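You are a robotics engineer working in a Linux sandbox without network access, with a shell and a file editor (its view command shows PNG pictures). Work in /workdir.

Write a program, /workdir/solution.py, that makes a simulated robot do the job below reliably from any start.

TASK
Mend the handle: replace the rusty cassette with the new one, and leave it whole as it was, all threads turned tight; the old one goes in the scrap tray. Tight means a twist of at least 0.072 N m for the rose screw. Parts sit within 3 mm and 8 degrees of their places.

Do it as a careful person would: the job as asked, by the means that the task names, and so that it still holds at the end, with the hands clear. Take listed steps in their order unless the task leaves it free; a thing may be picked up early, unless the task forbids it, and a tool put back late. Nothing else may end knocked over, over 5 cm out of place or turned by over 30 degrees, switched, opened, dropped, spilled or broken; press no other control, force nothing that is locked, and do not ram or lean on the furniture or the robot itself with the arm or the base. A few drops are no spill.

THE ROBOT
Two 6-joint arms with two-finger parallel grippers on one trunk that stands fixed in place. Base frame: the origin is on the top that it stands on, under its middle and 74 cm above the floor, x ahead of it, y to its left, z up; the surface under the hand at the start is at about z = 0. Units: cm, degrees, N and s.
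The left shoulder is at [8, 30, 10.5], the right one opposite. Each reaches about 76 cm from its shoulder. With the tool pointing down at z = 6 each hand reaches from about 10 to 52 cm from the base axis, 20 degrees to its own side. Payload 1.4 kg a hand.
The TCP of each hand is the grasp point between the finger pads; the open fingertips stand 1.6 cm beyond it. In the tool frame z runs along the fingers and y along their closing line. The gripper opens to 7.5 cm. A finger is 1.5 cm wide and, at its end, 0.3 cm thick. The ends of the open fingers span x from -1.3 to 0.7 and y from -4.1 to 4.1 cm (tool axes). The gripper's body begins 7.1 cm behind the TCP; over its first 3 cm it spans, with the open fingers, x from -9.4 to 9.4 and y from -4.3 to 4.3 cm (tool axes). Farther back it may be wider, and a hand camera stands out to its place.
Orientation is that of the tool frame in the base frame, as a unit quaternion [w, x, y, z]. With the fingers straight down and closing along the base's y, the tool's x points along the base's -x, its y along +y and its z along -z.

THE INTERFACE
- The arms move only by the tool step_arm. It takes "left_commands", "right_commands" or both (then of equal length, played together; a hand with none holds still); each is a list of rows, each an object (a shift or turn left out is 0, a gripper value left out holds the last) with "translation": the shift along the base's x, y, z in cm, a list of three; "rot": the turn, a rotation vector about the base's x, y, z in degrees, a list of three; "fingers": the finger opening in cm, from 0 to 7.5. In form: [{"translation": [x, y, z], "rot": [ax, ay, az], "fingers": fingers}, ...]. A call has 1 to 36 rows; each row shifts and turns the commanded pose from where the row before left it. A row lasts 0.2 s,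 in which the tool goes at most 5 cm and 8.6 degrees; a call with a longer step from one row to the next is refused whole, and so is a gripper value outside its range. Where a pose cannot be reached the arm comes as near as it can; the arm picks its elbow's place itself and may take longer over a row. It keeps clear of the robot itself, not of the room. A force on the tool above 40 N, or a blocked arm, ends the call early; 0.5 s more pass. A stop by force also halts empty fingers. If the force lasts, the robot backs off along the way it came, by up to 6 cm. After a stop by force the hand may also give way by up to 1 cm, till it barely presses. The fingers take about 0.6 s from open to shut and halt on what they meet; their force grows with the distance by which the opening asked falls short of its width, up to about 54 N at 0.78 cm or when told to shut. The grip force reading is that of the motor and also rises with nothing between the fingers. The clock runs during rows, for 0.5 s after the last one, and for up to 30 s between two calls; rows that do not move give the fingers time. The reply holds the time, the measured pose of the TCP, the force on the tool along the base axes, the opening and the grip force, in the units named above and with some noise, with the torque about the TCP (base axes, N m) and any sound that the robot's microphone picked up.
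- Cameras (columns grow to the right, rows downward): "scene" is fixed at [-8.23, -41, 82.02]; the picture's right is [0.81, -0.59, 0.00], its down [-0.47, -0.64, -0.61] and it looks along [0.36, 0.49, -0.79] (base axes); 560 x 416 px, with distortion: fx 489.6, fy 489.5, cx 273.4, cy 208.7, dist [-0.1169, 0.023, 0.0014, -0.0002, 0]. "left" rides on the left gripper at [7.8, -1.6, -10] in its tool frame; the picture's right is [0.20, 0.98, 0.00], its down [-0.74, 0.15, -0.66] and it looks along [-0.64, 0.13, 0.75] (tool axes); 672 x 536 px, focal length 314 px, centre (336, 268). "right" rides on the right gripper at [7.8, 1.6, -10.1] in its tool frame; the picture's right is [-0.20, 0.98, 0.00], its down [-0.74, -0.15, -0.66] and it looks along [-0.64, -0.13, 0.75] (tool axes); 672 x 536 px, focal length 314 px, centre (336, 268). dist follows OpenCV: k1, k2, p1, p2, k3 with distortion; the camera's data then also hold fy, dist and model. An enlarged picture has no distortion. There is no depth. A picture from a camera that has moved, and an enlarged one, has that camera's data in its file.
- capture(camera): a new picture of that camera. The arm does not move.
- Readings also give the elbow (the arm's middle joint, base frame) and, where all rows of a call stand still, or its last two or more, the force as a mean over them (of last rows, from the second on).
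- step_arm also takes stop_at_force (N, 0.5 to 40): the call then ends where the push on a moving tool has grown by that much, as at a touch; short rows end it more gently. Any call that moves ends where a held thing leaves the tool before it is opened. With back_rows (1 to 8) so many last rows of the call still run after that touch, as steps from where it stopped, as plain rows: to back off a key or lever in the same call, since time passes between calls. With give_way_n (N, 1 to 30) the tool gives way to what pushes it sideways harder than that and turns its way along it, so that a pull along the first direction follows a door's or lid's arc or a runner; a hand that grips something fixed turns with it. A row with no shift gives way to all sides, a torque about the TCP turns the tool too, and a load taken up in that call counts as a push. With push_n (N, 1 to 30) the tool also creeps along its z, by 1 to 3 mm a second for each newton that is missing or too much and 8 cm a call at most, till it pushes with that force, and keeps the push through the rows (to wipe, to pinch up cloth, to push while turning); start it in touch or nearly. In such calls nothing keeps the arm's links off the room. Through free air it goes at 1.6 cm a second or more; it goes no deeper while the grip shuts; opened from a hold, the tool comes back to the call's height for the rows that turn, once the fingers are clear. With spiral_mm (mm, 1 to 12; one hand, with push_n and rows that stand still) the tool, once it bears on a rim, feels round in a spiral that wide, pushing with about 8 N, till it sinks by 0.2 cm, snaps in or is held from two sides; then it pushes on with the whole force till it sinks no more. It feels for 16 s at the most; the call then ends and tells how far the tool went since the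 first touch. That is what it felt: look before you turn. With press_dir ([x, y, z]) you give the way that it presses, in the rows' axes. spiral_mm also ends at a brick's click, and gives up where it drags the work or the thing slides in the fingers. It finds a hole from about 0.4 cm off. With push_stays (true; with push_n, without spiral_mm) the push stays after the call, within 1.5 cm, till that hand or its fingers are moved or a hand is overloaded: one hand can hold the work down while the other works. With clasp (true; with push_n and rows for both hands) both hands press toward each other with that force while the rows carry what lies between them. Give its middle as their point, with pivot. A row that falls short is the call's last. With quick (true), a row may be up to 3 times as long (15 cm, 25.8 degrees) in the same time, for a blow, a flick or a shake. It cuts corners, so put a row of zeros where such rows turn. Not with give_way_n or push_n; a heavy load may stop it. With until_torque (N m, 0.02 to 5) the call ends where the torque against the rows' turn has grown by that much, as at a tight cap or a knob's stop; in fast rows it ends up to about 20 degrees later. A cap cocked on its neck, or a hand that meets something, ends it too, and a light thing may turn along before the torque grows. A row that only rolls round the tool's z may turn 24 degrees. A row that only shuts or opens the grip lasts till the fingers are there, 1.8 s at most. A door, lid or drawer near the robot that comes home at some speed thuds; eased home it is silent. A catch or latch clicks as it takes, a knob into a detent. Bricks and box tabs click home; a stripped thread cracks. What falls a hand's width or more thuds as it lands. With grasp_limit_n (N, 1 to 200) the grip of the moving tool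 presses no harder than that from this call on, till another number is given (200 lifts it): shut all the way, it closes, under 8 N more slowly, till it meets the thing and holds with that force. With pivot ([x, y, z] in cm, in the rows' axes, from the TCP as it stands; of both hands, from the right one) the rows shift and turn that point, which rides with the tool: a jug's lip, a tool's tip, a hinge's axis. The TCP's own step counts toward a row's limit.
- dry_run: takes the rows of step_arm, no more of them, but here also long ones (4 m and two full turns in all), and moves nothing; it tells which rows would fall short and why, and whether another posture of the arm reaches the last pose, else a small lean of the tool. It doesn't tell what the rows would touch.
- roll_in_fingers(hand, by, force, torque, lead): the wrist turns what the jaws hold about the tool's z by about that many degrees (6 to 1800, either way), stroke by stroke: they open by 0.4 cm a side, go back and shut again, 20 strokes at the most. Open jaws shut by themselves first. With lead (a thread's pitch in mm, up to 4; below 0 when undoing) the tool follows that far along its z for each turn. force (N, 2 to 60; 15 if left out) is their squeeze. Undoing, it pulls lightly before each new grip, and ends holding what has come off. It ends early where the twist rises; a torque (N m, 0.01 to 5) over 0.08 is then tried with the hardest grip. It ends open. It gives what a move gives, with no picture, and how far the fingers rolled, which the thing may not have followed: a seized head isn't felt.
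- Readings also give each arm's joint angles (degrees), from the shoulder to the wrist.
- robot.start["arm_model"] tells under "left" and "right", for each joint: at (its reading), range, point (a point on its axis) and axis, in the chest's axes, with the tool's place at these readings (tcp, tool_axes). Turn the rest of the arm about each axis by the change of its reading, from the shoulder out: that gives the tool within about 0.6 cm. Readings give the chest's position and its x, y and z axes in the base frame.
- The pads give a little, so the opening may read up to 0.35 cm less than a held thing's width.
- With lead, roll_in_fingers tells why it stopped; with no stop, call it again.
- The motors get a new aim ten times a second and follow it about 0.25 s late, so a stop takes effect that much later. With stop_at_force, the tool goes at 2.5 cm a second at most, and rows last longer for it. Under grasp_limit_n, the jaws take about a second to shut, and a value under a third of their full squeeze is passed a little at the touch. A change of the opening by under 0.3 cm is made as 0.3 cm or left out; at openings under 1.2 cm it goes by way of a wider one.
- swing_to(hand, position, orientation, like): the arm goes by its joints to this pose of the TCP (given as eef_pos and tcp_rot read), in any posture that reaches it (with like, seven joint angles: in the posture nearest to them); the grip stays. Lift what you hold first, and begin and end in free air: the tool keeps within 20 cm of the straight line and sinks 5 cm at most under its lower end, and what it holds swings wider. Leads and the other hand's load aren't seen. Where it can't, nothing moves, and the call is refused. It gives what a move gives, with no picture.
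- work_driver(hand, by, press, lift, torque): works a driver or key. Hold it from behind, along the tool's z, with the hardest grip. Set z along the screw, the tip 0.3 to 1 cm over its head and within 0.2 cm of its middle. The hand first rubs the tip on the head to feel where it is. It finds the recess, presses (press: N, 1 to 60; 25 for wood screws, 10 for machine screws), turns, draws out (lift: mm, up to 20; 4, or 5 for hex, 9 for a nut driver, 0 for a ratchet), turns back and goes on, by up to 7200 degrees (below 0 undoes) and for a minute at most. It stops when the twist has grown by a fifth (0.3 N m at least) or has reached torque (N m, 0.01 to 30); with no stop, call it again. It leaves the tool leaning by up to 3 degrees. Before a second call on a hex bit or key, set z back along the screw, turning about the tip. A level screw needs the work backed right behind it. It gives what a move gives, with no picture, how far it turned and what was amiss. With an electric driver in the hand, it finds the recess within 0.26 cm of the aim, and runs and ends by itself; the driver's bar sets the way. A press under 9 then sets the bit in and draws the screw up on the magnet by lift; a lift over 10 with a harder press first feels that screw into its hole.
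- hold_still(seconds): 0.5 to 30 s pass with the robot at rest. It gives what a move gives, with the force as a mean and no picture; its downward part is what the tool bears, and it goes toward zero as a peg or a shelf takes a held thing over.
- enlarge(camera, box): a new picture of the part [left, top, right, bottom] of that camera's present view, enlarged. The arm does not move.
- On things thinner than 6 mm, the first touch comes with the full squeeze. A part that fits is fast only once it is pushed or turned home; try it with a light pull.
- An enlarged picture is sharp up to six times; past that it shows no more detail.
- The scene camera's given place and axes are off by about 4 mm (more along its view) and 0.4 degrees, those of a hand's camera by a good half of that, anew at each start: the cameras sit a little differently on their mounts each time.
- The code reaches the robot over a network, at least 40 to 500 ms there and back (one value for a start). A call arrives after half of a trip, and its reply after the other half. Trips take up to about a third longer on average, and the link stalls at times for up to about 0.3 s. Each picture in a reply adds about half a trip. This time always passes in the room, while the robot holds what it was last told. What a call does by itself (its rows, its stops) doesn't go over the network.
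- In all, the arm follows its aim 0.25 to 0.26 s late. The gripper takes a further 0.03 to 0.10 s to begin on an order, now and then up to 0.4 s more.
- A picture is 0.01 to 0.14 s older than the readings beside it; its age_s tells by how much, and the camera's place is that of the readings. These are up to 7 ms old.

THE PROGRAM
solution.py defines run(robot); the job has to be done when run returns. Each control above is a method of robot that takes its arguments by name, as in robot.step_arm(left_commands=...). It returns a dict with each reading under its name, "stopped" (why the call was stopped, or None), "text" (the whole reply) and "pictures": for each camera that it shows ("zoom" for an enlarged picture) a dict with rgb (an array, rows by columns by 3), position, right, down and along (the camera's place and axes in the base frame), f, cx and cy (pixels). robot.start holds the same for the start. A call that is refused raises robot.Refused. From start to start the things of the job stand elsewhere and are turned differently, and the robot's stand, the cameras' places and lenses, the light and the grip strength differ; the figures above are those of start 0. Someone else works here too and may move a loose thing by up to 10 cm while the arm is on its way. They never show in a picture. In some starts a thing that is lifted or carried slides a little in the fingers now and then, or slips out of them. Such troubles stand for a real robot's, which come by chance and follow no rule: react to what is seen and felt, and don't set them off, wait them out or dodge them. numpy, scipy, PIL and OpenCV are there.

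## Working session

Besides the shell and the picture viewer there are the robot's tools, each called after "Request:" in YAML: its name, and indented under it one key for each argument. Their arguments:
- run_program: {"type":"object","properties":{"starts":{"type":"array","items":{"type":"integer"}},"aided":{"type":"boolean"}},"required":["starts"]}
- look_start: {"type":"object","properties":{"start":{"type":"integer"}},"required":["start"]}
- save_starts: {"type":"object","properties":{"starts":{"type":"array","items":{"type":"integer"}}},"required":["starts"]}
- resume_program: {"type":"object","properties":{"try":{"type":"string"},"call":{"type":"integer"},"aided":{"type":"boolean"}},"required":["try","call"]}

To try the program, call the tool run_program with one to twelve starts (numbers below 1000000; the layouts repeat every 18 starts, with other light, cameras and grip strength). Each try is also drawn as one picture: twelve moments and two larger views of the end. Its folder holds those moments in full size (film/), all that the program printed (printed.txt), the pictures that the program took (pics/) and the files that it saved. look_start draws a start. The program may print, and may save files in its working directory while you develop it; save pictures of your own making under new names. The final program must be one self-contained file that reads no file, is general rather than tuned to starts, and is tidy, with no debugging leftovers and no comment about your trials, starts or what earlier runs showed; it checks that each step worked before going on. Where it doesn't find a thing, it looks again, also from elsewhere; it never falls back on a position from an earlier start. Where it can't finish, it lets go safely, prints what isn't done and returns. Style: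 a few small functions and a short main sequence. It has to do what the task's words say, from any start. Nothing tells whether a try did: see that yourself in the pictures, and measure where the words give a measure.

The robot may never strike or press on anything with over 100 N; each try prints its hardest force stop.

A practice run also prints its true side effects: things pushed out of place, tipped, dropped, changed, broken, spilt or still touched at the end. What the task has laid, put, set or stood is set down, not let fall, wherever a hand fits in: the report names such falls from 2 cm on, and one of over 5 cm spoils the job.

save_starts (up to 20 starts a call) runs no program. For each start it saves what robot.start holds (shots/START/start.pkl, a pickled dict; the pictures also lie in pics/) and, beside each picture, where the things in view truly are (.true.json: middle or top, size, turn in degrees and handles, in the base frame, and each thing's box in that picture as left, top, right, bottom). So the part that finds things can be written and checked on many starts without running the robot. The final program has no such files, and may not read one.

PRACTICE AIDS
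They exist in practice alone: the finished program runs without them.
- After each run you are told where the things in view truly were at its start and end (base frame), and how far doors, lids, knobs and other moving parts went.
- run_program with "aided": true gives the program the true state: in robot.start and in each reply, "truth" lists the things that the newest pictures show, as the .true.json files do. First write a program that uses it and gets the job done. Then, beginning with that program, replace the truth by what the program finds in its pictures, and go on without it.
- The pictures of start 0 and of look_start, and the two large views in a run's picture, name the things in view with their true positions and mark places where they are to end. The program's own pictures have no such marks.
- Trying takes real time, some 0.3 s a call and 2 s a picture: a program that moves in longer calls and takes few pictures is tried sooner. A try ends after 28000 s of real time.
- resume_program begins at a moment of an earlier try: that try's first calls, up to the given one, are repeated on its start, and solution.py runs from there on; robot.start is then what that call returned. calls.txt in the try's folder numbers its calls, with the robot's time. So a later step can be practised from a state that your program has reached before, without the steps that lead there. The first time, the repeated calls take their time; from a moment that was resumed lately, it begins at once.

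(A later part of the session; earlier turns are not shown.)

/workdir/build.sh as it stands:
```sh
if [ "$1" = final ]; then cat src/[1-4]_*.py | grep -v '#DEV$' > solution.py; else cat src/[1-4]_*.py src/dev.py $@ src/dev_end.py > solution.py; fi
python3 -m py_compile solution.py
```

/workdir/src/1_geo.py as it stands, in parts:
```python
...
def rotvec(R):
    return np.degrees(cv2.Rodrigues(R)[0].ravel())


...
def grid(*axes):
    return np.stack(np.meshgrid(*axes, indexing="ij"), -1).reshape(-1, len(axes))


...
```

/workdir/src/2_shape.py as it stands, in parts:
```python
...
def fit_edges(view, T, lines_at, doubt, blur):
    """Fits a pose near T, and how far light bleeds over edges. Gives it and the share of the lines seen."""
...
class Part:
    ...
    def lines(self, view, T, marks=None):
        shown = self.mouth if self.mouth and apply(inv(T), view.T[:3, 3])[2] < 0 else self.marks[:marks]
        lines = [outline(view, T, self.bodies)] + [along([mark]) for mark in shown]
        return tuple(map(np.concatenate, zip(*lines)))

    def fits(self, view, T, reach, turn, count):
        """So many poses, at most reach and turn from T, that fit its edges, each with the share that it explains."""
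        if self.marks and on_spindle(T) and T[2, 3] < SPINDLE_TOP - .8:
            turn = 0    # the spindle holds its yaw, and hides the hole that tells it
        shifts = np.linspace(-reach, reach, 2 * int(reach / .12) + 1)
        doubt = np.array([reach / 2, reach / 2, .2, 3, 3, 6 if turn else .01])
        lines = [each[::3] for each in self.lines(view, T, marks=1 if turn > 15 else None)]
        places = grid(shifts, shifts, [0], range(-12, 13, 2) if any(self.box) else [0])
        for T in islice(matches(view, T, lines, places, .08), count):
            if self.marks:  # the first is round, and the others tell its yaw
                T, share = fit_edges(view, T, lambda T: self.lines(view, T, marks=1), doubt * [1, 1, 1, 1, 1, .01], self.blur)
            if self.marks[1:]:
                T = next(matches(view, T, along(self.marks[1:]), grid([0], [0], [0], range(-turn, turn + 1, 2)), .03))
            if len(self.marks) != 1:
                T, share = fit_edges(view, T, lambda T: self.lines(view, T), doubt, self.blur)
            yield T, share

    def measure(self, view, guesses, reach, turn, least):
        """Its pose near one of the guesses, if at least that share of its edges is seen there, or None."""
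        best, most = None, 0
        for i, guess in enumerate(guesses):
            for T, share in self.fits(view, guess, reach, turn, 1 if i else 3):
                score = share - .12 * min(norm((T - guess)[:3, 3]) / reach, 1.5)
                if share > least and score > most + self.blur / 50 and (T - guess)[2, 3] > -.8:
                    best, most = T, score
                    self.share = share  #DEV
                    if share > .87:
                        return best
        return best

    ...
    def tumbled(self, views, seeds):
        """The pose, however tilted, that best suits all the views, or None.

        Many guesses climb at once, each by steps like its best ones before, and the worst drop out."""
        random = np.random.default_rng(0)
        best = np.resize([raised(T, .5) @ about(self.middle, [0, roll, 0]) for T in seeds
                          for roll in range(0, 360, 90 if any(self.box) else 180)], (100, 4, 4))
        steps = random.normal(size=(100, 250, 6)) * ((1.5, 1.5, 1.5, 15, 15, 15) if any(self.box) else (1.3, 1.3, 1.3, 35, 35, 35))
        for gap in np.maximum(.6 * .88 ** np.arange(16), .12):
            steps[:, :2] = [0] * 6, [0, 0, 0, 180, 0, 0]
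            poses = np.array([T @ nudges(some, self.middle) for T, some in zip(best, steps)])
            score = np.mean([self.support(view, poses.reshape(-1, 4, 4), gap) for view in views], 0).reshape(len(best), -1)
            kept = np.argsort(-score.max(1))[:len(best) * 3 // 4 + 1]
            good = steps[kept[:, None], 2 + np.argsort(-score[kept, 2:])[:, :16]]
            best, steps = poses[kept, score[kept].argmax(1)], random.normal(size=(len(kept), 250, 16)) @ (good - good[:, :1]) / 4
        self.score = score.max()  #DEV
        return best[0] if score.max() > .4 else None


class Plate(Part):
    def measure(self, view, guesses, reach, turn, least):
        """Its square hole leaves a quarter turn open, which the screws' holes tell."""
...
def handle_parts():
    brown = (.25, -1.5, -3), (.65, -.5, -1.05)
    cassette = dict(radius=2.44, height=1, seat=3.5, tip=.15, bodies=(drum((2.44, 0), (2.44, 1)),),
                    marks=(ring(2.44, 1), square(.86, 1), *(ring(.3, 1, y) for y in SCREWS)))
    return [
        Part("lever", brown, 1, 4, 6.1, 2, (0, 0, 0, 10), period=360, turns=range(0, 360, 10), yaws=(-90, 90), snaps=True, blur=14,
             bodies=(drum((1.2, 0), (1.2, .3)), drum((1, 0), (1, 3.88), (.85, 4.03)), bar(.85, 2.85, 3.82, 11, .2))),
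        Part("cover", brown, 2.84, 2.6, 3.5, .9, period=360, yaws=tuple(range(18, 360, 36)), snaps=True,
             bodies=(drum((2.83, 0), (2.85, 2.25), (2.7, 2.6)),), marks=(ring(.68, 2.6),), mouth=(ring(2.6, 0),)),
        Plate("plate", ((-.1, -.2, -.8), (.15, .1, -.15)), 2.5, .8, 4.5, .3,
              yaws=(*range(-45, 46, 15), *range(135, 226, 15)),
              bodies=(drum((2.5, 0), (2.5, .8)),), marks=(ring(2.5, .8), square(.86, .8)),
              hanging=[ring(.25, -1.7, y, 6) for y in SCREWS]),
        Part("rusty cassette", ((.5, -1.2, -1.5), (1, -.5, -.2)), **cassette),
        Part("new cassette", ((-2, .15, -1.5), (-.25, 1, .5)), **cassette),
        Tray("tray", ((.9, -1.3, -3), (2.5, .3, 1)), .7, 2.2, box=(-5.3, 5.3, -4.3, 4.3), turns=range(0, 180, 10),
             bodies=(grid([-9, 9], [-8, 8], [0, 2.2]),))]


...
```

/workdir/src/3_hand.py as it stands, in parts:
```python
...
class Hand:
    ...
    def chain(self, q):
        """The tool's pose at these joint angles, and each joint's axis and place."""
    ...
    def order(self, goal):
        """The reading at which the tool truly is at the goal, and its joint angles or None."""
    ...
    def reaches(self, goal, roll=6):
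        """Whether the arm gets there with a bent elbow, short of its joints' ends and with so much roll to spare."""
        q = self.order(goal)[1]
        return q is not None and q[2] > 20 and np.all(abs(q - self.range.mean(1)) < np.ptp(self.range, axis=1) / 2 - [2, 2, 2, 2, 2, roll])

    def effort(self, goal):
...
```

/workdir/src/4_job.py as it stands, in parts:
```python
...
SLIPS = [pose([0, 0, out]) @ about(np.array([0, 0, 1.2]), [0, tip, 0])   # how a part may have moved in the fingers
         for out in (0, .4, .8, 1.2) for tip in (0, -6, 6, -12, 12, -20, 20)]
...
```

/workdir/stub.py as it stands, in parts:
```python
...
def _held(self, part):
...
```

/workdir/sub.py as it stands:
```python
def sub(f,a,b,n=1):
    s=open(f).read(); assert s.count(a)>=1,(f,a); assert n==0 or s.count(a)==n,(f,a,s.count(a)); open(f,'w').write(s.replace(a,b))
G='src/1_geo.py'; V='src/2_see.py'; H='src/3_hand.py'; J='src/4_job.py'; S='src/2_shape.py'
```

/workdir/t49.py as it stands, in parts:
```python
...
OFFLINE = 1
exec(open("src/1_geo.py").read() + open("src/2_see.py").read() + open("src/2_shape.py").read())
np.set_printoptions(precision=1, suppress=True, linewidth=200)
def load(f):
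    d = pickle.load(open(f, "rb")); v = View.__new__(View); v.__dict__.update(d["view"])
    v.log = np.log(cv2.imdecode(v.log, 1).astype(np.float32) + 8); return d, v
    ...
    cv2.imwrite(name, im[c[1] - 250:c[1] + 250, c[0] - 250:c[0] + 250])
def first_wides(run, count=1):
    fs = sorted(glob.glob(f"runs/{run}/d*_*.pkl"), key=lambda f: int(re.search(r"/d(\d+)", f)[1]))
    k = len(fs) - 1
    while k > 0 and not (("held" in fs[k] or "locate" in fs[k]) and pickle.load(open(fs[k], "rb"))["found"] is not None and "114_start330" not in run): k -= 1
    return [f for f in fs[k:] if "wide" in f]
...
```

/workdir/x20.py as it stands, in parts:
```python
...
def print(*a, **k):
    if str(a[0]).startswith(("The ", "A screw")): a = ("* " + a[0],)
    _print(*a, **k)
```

View /workdir/tmp/m.png

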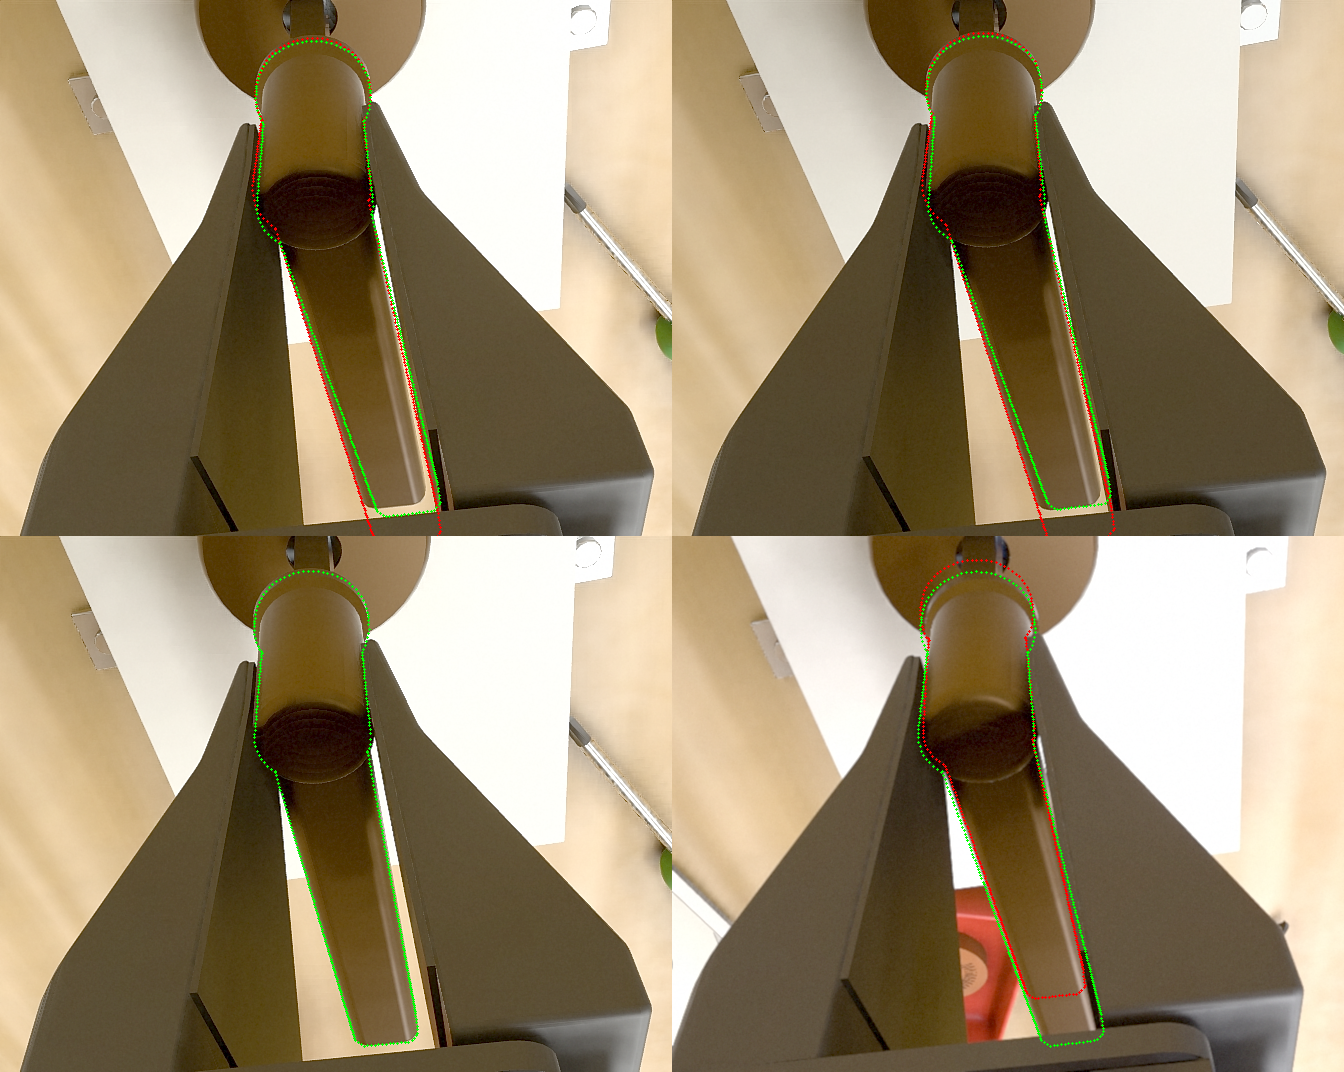

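```bash
cd /workdir && export OMP_NUM_THREADS=1; cat > t78.py <<'E'
from t49 import *
exec(open("src/3_hand.py").read() + open("src/4_job.py").read().split("def retried")[0])
lever = handle_parts()[0]; np.set_printoptions(precision=2)
def direct(v, T):
    return fit_edges(v, T, lambda T: lever.lines(v, T), np.array([.125, .125, .2, 3, 3, 6]), lever.blur)
rows = []
for f in sorted(sum((glob.glob(f"runs/{r}_start*/d*_held.pkl") for r in sys.argv[1:]), [])):
    d = pickle.load(open(f, "rb"))
    if d["part"] != "lever": continue
    d, v = load(f); T = d["T"]; A, s = direct(v, T); F = T if d["found"] is None else d["found"]
    dev = lambda A: np.r_[(A - T)[:3, 3], rotvec(A[:3, :3] @ T[:3, :3].T)]
    rows.append((f[5:], s, dev(A), dev(F), d["found"] is None))
S = np.array([r[1] for r in rows]); print(len(rows), "share direct", np.percentile(S, [0, 5, 10, 25, 50, 75]).round(2))
print("direct rms", np.sqrt(np.mean([r[2] ** 2 for r in rows], 0)), "old rms", np.sqrt(np.mean([r[3] ** 2 for r in rows], 0)), "old mean", np.mean([r[3] for r in rows], 0))
for r in rows:
    if r[1] < .55 or abs(r[3][3:]).max() > 1.7 or abs(r[3][:3]).max() > .3: print(r[0], round(r[1], 2), r[2], r[3], r[4])
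E
timeout 560 python3 t78.py 126 121 114 112 | cut -c1-200
```

```text
106 share direct [0.22 0.35 0.4  0.5  0.66 0.73]
direct rms [0.02 0.01 0.01 0.3  0.39 0.44] old rms [0.08 0.14 0.07 2.7  0.36 0.88] old mean [ 0.03  0.04 -0.01 -0.11  0.03  0.41]
112_start310/d010_held.pkl 0.47 [-0.02 -0.   -0.01  0.12 -0.27  0.04] [-0.02 -0.   -0.01  0.12 -0.27  0.04] False
112_start310/d046_held.pkl 0.35 [-0.   -0.   -0.01 -0.35 -0.03  0.01] [-0.01  0.14  0.01  5.87 -0.04 -0.44] False
112_start310/d047_held.pkl 0.47 [-0.01  0.   -0.   -0.29 -0.25 -0.25] [ 0.01  0.    0.01 -5.74  0.11  0.47] False
112_start311/d011_held.pkl 0.49 [ 0.01  0.   -0.01 -0.27  0.12  0.45] [0.14 0.12 0.03 0.38 0.43 0.11] False
112_start311/d046_held.pkl 0.33 [ 0.01 -0.   -0.   -0.01  0.11 -0.17] [ 0.13  0.26  0.01 -0.17  0.16  2.19] False
112_start312/d011_held.pkl 0.46 [ 0.01  0.    0.01  0.08  0.4  -0.38] [ 0.13  0.11 -0.03 -0.01 -0.13  0.2 ] False
112_start312/d045_held.pkl 0.38 [ 0.    0.    0.   -0.03  0.09 -0.48] [ 0.02 -0.13  0.   -0.04  0.62  2.35] False
112_start312/d046_held.pkl 0.47 [ 0.02 -0.    0.01 -0.06  0.55  0.05] [ 0.12  0.12 -0.02 -0.02 -0.4   0.36] False
112_start314/d065_held.pkl 0.73 [0.02 0.01 0.02 0.11 0.31 1.14] [ 0.11  0.12 -0.    0.57 -0.38  1.8 ] False
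112_start315/d010_held.pkl 0.44 [ 0.01  0.    0.02  0.46  0.33 -0.04] [ 0.12 -0.02 -0.03  0.06 -0.3   0.22] False
112_start317/d011_held.pkl 0.37 [ 0.    0.   -0.   -0.02  0.06 -0.22] [ 0.15 -0.12  0.02  0.12  0.22  0.12] False
112_start317/d055_held.pkl 0.51 [ 0.    0.   -0.   -0.13  0.06 -0.17] [ 0.24  0.13 -0.01 -0.02 -0.32  2.25] False
112_start319/d010_held.pkl 0.49 [ 0.01  0.    0.01  0.27  0.38 -0.15] [ 0.01  0.    0.01  0.27  0.38 -0.15] False
112_start319/d044_held.pkl 0.4 [0.01 0.   0.01 0.26 0.22 0.34] [ 0.14 -0.25  0.03  0.98  0.45  2.04] False
114_start323/d048_held.pkl 0.5 [-0.01  0.    0.01  0.5  -0.18  0.62] [-0.01 -0.    0.   -5.63  0.2  -0.04] False
114_start325/d011_held.pkl 0.22 [ 0.01 -0.    0.    0.04  0.19 -0.08] [ -0.01  -0.71  -0.31 -20.48  -1.15  -2.9 ] False
114_start328/d056_held.pkl 0.7 [ 0.03 -0.    0.01  0.33  0.8   0.51] [ 0.13  0.26 -0.37  0.57  0.13  0.7 ] False
114_start332/d012_held.pkl 0.39 [ 0.01 -0.   -0.01 -0.2   0.23  0.09] [ 0.11  0.   -0.01 -0.17 -0.14 -0.05] False
114_start333/d010_held.pkl 0.55 [0.01 0.   0.02 0.85 0.33 0.33] [ 0.11  0.26  0.    5.96 -0.64  1.85] False
121_start335/d011_held.pkl 0.35 [-0.01 -0.   -0.   -0.02 -0.17  0.84] [-0.11  0.01 -0.01  5.75 -0.23  1.93] False
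121_start336/d011_held.pkl 0.4 [0.01 0.   0.01 0.13 0.14 0.3 ] [ 0.13 -0.01  0.01  0.2   0.36  0.12] False
121_start337/d010_held.pkl 0.42 [-0.01  0.    0.    0.12 -0.26 -0.13] [ 0.13  0.01  0.01 -0.05 -0.25 -0.08] False
121_start337/d051_held.pkl 0.43 [-0.   -0.   -0.    0.16 -0.11 -0.18] [ 0.14 -0.01 -0.01 -5.73  0.16  0.31] False
121_start341/d063_held.pkl 0.56 [ 0.    0.    0.02  0.57 -0.38  0.4 ] [ 0.01 -0.01 -0.02 -5.98  0.17  0.22] False
126_start346/d057_held.pkl 0.41 [ 0.01 -0.   -0.02 -0.3   0.13 -0.18] [ 0.13 -0.01 -0.42 -6.15  0.06 -0.18] False
126_start346/d058_held.pkl 0.46 [-0.01  0.    0.   -0.06 -0.35  0.09] [0. 0. 0. 0. 0. 0.] True
126_start347/d044_held.pkl 0.79 [-0.01  0.01  0.01 -0.07 -0.06  0.38] [-0.    0.25  0.02  5.93 -0.12  1.77] False
126_start347/d049_held.pkl 0.81 [-0.    0.01  0.02  0.07 -0.04  0.78] [-0.    0.12 -0.    5.97 -0.02  2.09] False
126_start350/d045_held.pkl 0.73 [ 0.02  0.01  0.01 -0.35  0.45  0.98] [ 0.12  0.12  0.    0.67 -0.26  1.8 ] False
126_start352/d011_held.pkl 0.42 [ 0.01  0.    0.02  0.59  0.18 -0.25] [0.14 0.13 0.02 0.21 0.12 0.58] False
126_start352/d077_held.pkl 0.32 [ 0.02 -0.    0.   -0.09  0.45  0.07] [ 0.15  0.25 -0.39  0.04  0.63  0.7 ] False
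126_start353/d053_held.pkl 0.5 [ 0.    0.    0.   -0.02  0.03 -0.13] [ 0.11  0.25 -0.01  0.15 -0.41  1.52] False
126_start355/d010_held.pkl 0.27 [0.01 0.   0.02 0.29 0.52 0.38] [ 0.12  0.11 -0.03 -0.14 -0.39  0.01] False
126_start356/d011_held.pkl 0.34 [-0.    0.    0.    0.02 -0.07 -0.33] [0. 0. 0. 0. 0. 0.] True
126_start357/d048_held.pkl 0.43 [-0.01  0.    0.01  0.13 -0.18 -0.18] [ 0.01  0.12 -0.01 -0.05  0.05  1.52] False
```

```bash
cd /workdir && export OMP_NUM_THREADS=1; cat > t79.py <<'E'
import sys
src = open("t49.py").read().split("def first_wides")[0]
V = sys.argv.pop(1)
exec(src)
code = open("src/2_shape.py").read()
if "y" in V: code = code.replace("if any(self.box) else [0])\n        for T in islice", "if any(self.box) and reach > .3 else [0])\n        for T in islice")
if "p" in V: code = code.replace("if share > least and", "if share > least + (i > 0) * self.blur / 100 and")
exec(code); exec(open("src/3_hand.py").read() + open("src/4_job.py").read().split("def retried")[0])
lever = handle_parts()[0]; np.set_printoptions(precision=2); rows = []
for f in sorted(sum((glob.glob(f"runs/{r}_start*/d*_held.pkl") for r in sys.argv[1:]), [])):
    d = pickle.load(open(f, "rb"))
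    if d["part"] != "lever": continue
    d, v = load(f); T = d["T"]; held = inv(d["tool"]) @ T
    first, *others = (d["tool"] @ slip @ held for slip in SLIPS)
    F = lever.measure(v, chain([first], others), .25, 10, .57); A = T if F is None else F
    rows.append((f[5:], np.r_[(A - T)[:3, 3], rotvec(A[:3, :3] @ T[:3, :3].T)], F is None, lever.share if F is not None else 0))
print(V, len(rows), "none", sum(r[2] for r in rows), "rms", np.sqrt(np.mean([r[1] ** 2 for r in rows], 0)))
for r in rows:
    if abs(r[1][3:]).max() > 1.7 or abs(r[1][:3]).max() > .22: print("  ", r[0], r[1], round(r[3], 2))
E
(timeout 570 python3 t79.py yp 126 114 > tmp/a.txt &  timeout 570 python3 t79.py yp 121 112 > tmp/b.txt; wait); cat tmp/a.txt tmp/b.txt | cut -c1-160
```

```text
yp 54 none 10 rms [0.05 0.1  0.01 0.77 0.36 0.43]
   114_start328/d056_held.pkl [0.03 0.26 0.02 0.1  0.75 0.44] 0.63
   126_start350/d045_held.pkl [0.03 0.25 0.01 0.2  0.35 1.13] 0.8
   126_start351/d051_held.pkl [-0.01  0.25 -0.    0.08 -0.25 -0.61] 0.68
   126_start354/d012_held.pkl [-0.01 -0.13  0.01 -5.38 -0.25  0.15] 0.8
yp 52 none 8 rms [0.06 0.1  0.01 1.18 0.36 0.37]
   112_start313/d048_held.pkl [0.01 0.26 0.01 0.28 0.18 0.53] 0.7
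   112_start319/d045_held.pkl [-0.02  0.25 -0.01 -0.66 -0.34 -0.17] 0.72
   121_start337/d051_held.pkl [ 0.14 -0.01 -0.01 -5.73  0.16  0.31] 0.71
   121_start337/d053_held.pkl [ 0.01 -0.23  0.04 -0.03  0.11 -0.27] 0.7
   121_start338/d093_held.pkl [ 0.    0.26 -0.    0.11 -0.29  0.29] 0.83
   121_start341/d063_held.pkl [ 0.01 -0.01 -0.02 -5.98  0.17  0.22] 0.71
   121_start344/d057_held.pkl [-0.01  0.26  0.01 -0.1  -0.19  0.36] 0.74
```

```bash
cd /workdir && cat > e5.py <<'E'
from sub import *
sub(S, '''        places = grid(shifts, shifts, [0], range(-12, 13, 2) if any(self.box) else [0])
''', '''        places = grid(shifts, shifts, [0], range(-12, 13, 2) if any(self.box) and reach > .3 else [0])
''')
sub(S, '''                if share > least and score > most + self.blur / 50 and (T - guess)[2, 3] > -.8:
''', '''                if share > least + (i > 0) * self.blur / 100 and score > most + self.blur / 50 and (T - guess)[2, 3] > -.8:
''')
sub(S, '''"""Its pose near one of the guesses, if at least that share of its edges is seen there, or None."""''',
 '''"""Its pose near the first guess or, on better evidence, another; None if less than that share of its edges is seen."""''')
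sub(S, '''        steps = random.normal(size=(100, 250, 6)) * ((1.5, 1.5, 1.5, 15, 15, 15) if any(self.box) else (1.3, 1.3, 1.3, 35, 35, 35))
''', '''        steps = random.normal(size=(100, 250, 6)) * np.repeat((1.5, 15) if any(self.box) else (1.3, 35), 3)
''')
sub(S, '''period=360, turns=range(0, 360, 10), yaws=(-90, 90), snaps=True, blur=14,
             bodies=''', '''period=360, turns=range(0, 360, 10), yaws=(-90, 90),
             snaps=True, blur=14,
             bodies=''')
sub(H, '''        q = self.order(goal)[1]
        return q is not None and q[2] > 20 and np.all(abs(q - self.range.mean(1)) < np.ptp(self.range, axis=1) / 2 - [2, 2, 2, 2, 2, roll])
''', '''        q, room = self.order(goal)[1], np.ptp(self.range, axis=1) / 2 - [2, 2, 2, 2, 2, roll]
        return q is not None and q[2] > 20 and np.all(abs(q - self.range.mean(1)) < room)
''')
E
python3 e5.py; sed -n '159,200p' runs/126_start351/log.txt | cut -c1-170 | grep -v "door r"; grep -n -B12 -A6 "was stopped" runs/126_start354/log.txt | cut -c1-260
```

```text
PLAN new cassette right yaw -83 lean 0 698.7 call 308
   see new cassette [-2.12 -9.3   0.14] 67 -> [ 0.06  0.04 -0.09] [-0.1 -0.3 -0.1] 0.86 | err None 
   lowered [-0.1  0.7  0. ] [ 0.08 -0.07  0.02] [-0.27  0.33  0.15]
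   gripped 4.76 [ 0.25 -0.03  0.06] [ 0.02 -0.05 -0.  ]
   lifted 4.74 [-0.4  0.   0. ] [-0.01 -0.12  0.12]
   to [0.  0.  3.5] -180 yaw 30 718.5 call 317
   carry [ 6.2  6.2  6.2  6.2  6.2  6.2  6.2  6.2  6.2  6.2  6.8  6.8  8.3  9.8 11.  11.  11.  11.  11.  11.  11.  11.  11.3 11.3 11.3 11.3]
   see new cassette [-0.05  0.02  9.33] -180 -> [ 0.1   0.15 -0.05] [  5.7 -11.2  -0.5] 0.83 | err None 
The new cassette: it has slid in the fingers.
   to [4.  7.  3.5] 90 yaw -60 734.3 call 322
   carry [11.3 11.3 11.6 11.6 11.6 11.6 11.3 10.1  8.9  8.9  7.4  6.5  6.2  6.2  6.2]
   see new cassette [3.77 7.2  6.87] -270 -> [-0.12 -0.03 -0.02] [ 0.1 -0.2 -0.2] 0.82 | err None 
   lowered [-0.4 -0.3  2.3] [ 0.22  0.09 -0.1 ] [ 0.33  0.1  -0.26]
   see new cassette [4.  7.  3.5] 90 -> [ 0.14  0.22 -0.01] [0.4 0.3 0.1] 0.96 | err None 
PLAN new cassette right yaw -60 lean 0 754.4 call 332
   see new cassette [4.14 7.22 3.49] -270 -> [ 0.08 -0.13  0.01] [-0.3 -0.  -0.2] 0.97 | err None 
   lowered [-2.5 -0.8 -1.3] [0.1  0.05 0.05] [-0.06  0.42  0.  ]
   gripped 4.76 [-0.21 -0.15  0.02] [-0.03 -0.06 -0.01]
   lifted 4.76 [-0.2  0.7 -0.3] [-0.1  -0.04  0.04]
   to [0.  0.  3.5] -180 yaw 30 771.9 call 343
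   carry [ 6.2  6.2  6.2  6.2  6.2  6.8  6.8  8.6 11.  11.3 11.3 11.3 11.3 11.3 11.3 11.3]
   see new cassette [ 0.06 -0.16  9.45] -180 -> [ 0.03  0.1  -0.02] [-0.1 -0.1  0.1] 0.81 | err None 
   lowered [0.4 0.3 0.2] [ 0.05 -0.02  0.08] [-0.13 -0.04 -0.06]
   see new cassette [0.  0.  3.5] -180 -> [-0.07  0.02  0.06] [-0.1  0.5  0. ] 0.87 | err None 
=== STEP 11 mount_plate after call 355 t 796.6
   door left 3 of 3 0.6 [-0.05 -0.03 -0.  ] [-0.07  0.   -0.07]
   see plate [-6.41 14.5   3.54] -45 -> [ 0.12  0.13 -0.01] [-0.  -0.   0.8] 0.94 | err None 
   HANG [  8. -33.] [-83. -50.] 0.021
PLAN plate right yaw -269 lean 14 807.8 call 361
   see plate [-6.29 14.62  3.53] -44 -> [ 0.03  0.02 -0.  ] [ 0.4  0.1 -0.7] 0.91 | err None 
   lowered [-0.2  0.9  0.5] [-0.18 -0.02 -0.  ] [ 0.09 -0.03 -0.06]
   gripped 4.85 [ 0.03 -0.01  0.06] [-0.02  0.02  0.02]
   lifted 4.85 [ 0.2 -0.1 -1.1] [0.08 0.03 0.1 ]
   to [0.  0.  4.5] -180 yaw -45 834.7 call 372
   carry [ 8.   8.   8.9  8.9  9.2 10.7 10.7 10.7 10.7 10.7 10.7 10.7 10.4 10.7 10.7 11.6 13.1 13.1 13.1 11.3]
287-   lifted 5.34 [-0.9  0.6 -1.3] [-0.02  0.02  0.11]
288-   to [0.  0.  3.5] 0 yaw 18 1204.9 call 493
289-   carry [ 6.8  6.8  6.8  8.3  9.5  9.5  9.8 11.9 11.9 11.9 11.9 11.9 11.9 11.9]
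290-   door right 4 of 4 0.8 [-0.02  0.05  0.01] [0.08 0.01 0.1 ]
291-   see cover [0.02 0.08 9.3 ] -0 -> [ 0.04 -0.02  0.07] [ 0.4 -0.3  0. ] 0.9 | err None 
292-   lowered [-0.4 -0.2  4.2] [ 0.09  0.09 -0.01] [-0.11  0.19  0.08]
293-   HEARD snap at 1221.7
294-   pressed [ 4.2  0.3 27. ] [-0.12 -0.03 -0.33] 5.34
295-   see cover [0.  0.  3.5] 0 -> [-0.04  0.09 -0.05] [-0.2  0.7  0. ] 0.84 | err None 
296-=== STEP 15 bring after call 505 t 1226.7
297-PLAN lever right yaw 88 lean 0 1226.7 call 505
298-   stop: , approached as far as the arm can: row 16 (row 16: the arm would meet the robot's body; short by 2.0 cm and 2.0 degrees) [-5.66 -7.93  9.53]
299:The lever: the right hand was stopped on its way.
300-   door right 4 of 4 1.0 [ 0.03 -0.01 -0.01] [-0.12  0.03 -0.06]
301-   see lever [-5.65 -7.86  0.79] -2 -> [-0.04 -0.16  0.  ] [-0.  -0.1 -0.1] 0.9 | err None 
302-PLAN lever right yaw -92 lean 0 1242.5 call 514
303-   door right 3 of 3 1.4 [-0.02 -0.02  0.06] [ 0.02 -0.17 -0.12]
304-   see lever [-5.68 -8.02  0.79] -2 -> [-0.03 -0.   -0.  ] [ 0.   0.1 -0.1] 0.92 | err None 
305-   lowered [0.4 1.  1. ] [0.03 0.06 0.07] [ 0.04 -0.09  0.13]
```

```bash
cd /workdir; ls src; sh build.sh final; wc -l solution.py; python3 -m pyflakes solution.py 2>&1 | head; python3 -c "import ast;ast.parse(open('solution.py').read())"
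```

```text
1_geo.py
2_see.py
2_shape.py
3_hand.py
4_job.py
dev.py
dev_end.py
1622 solution.py
python3.13: No module named pyflakes
```

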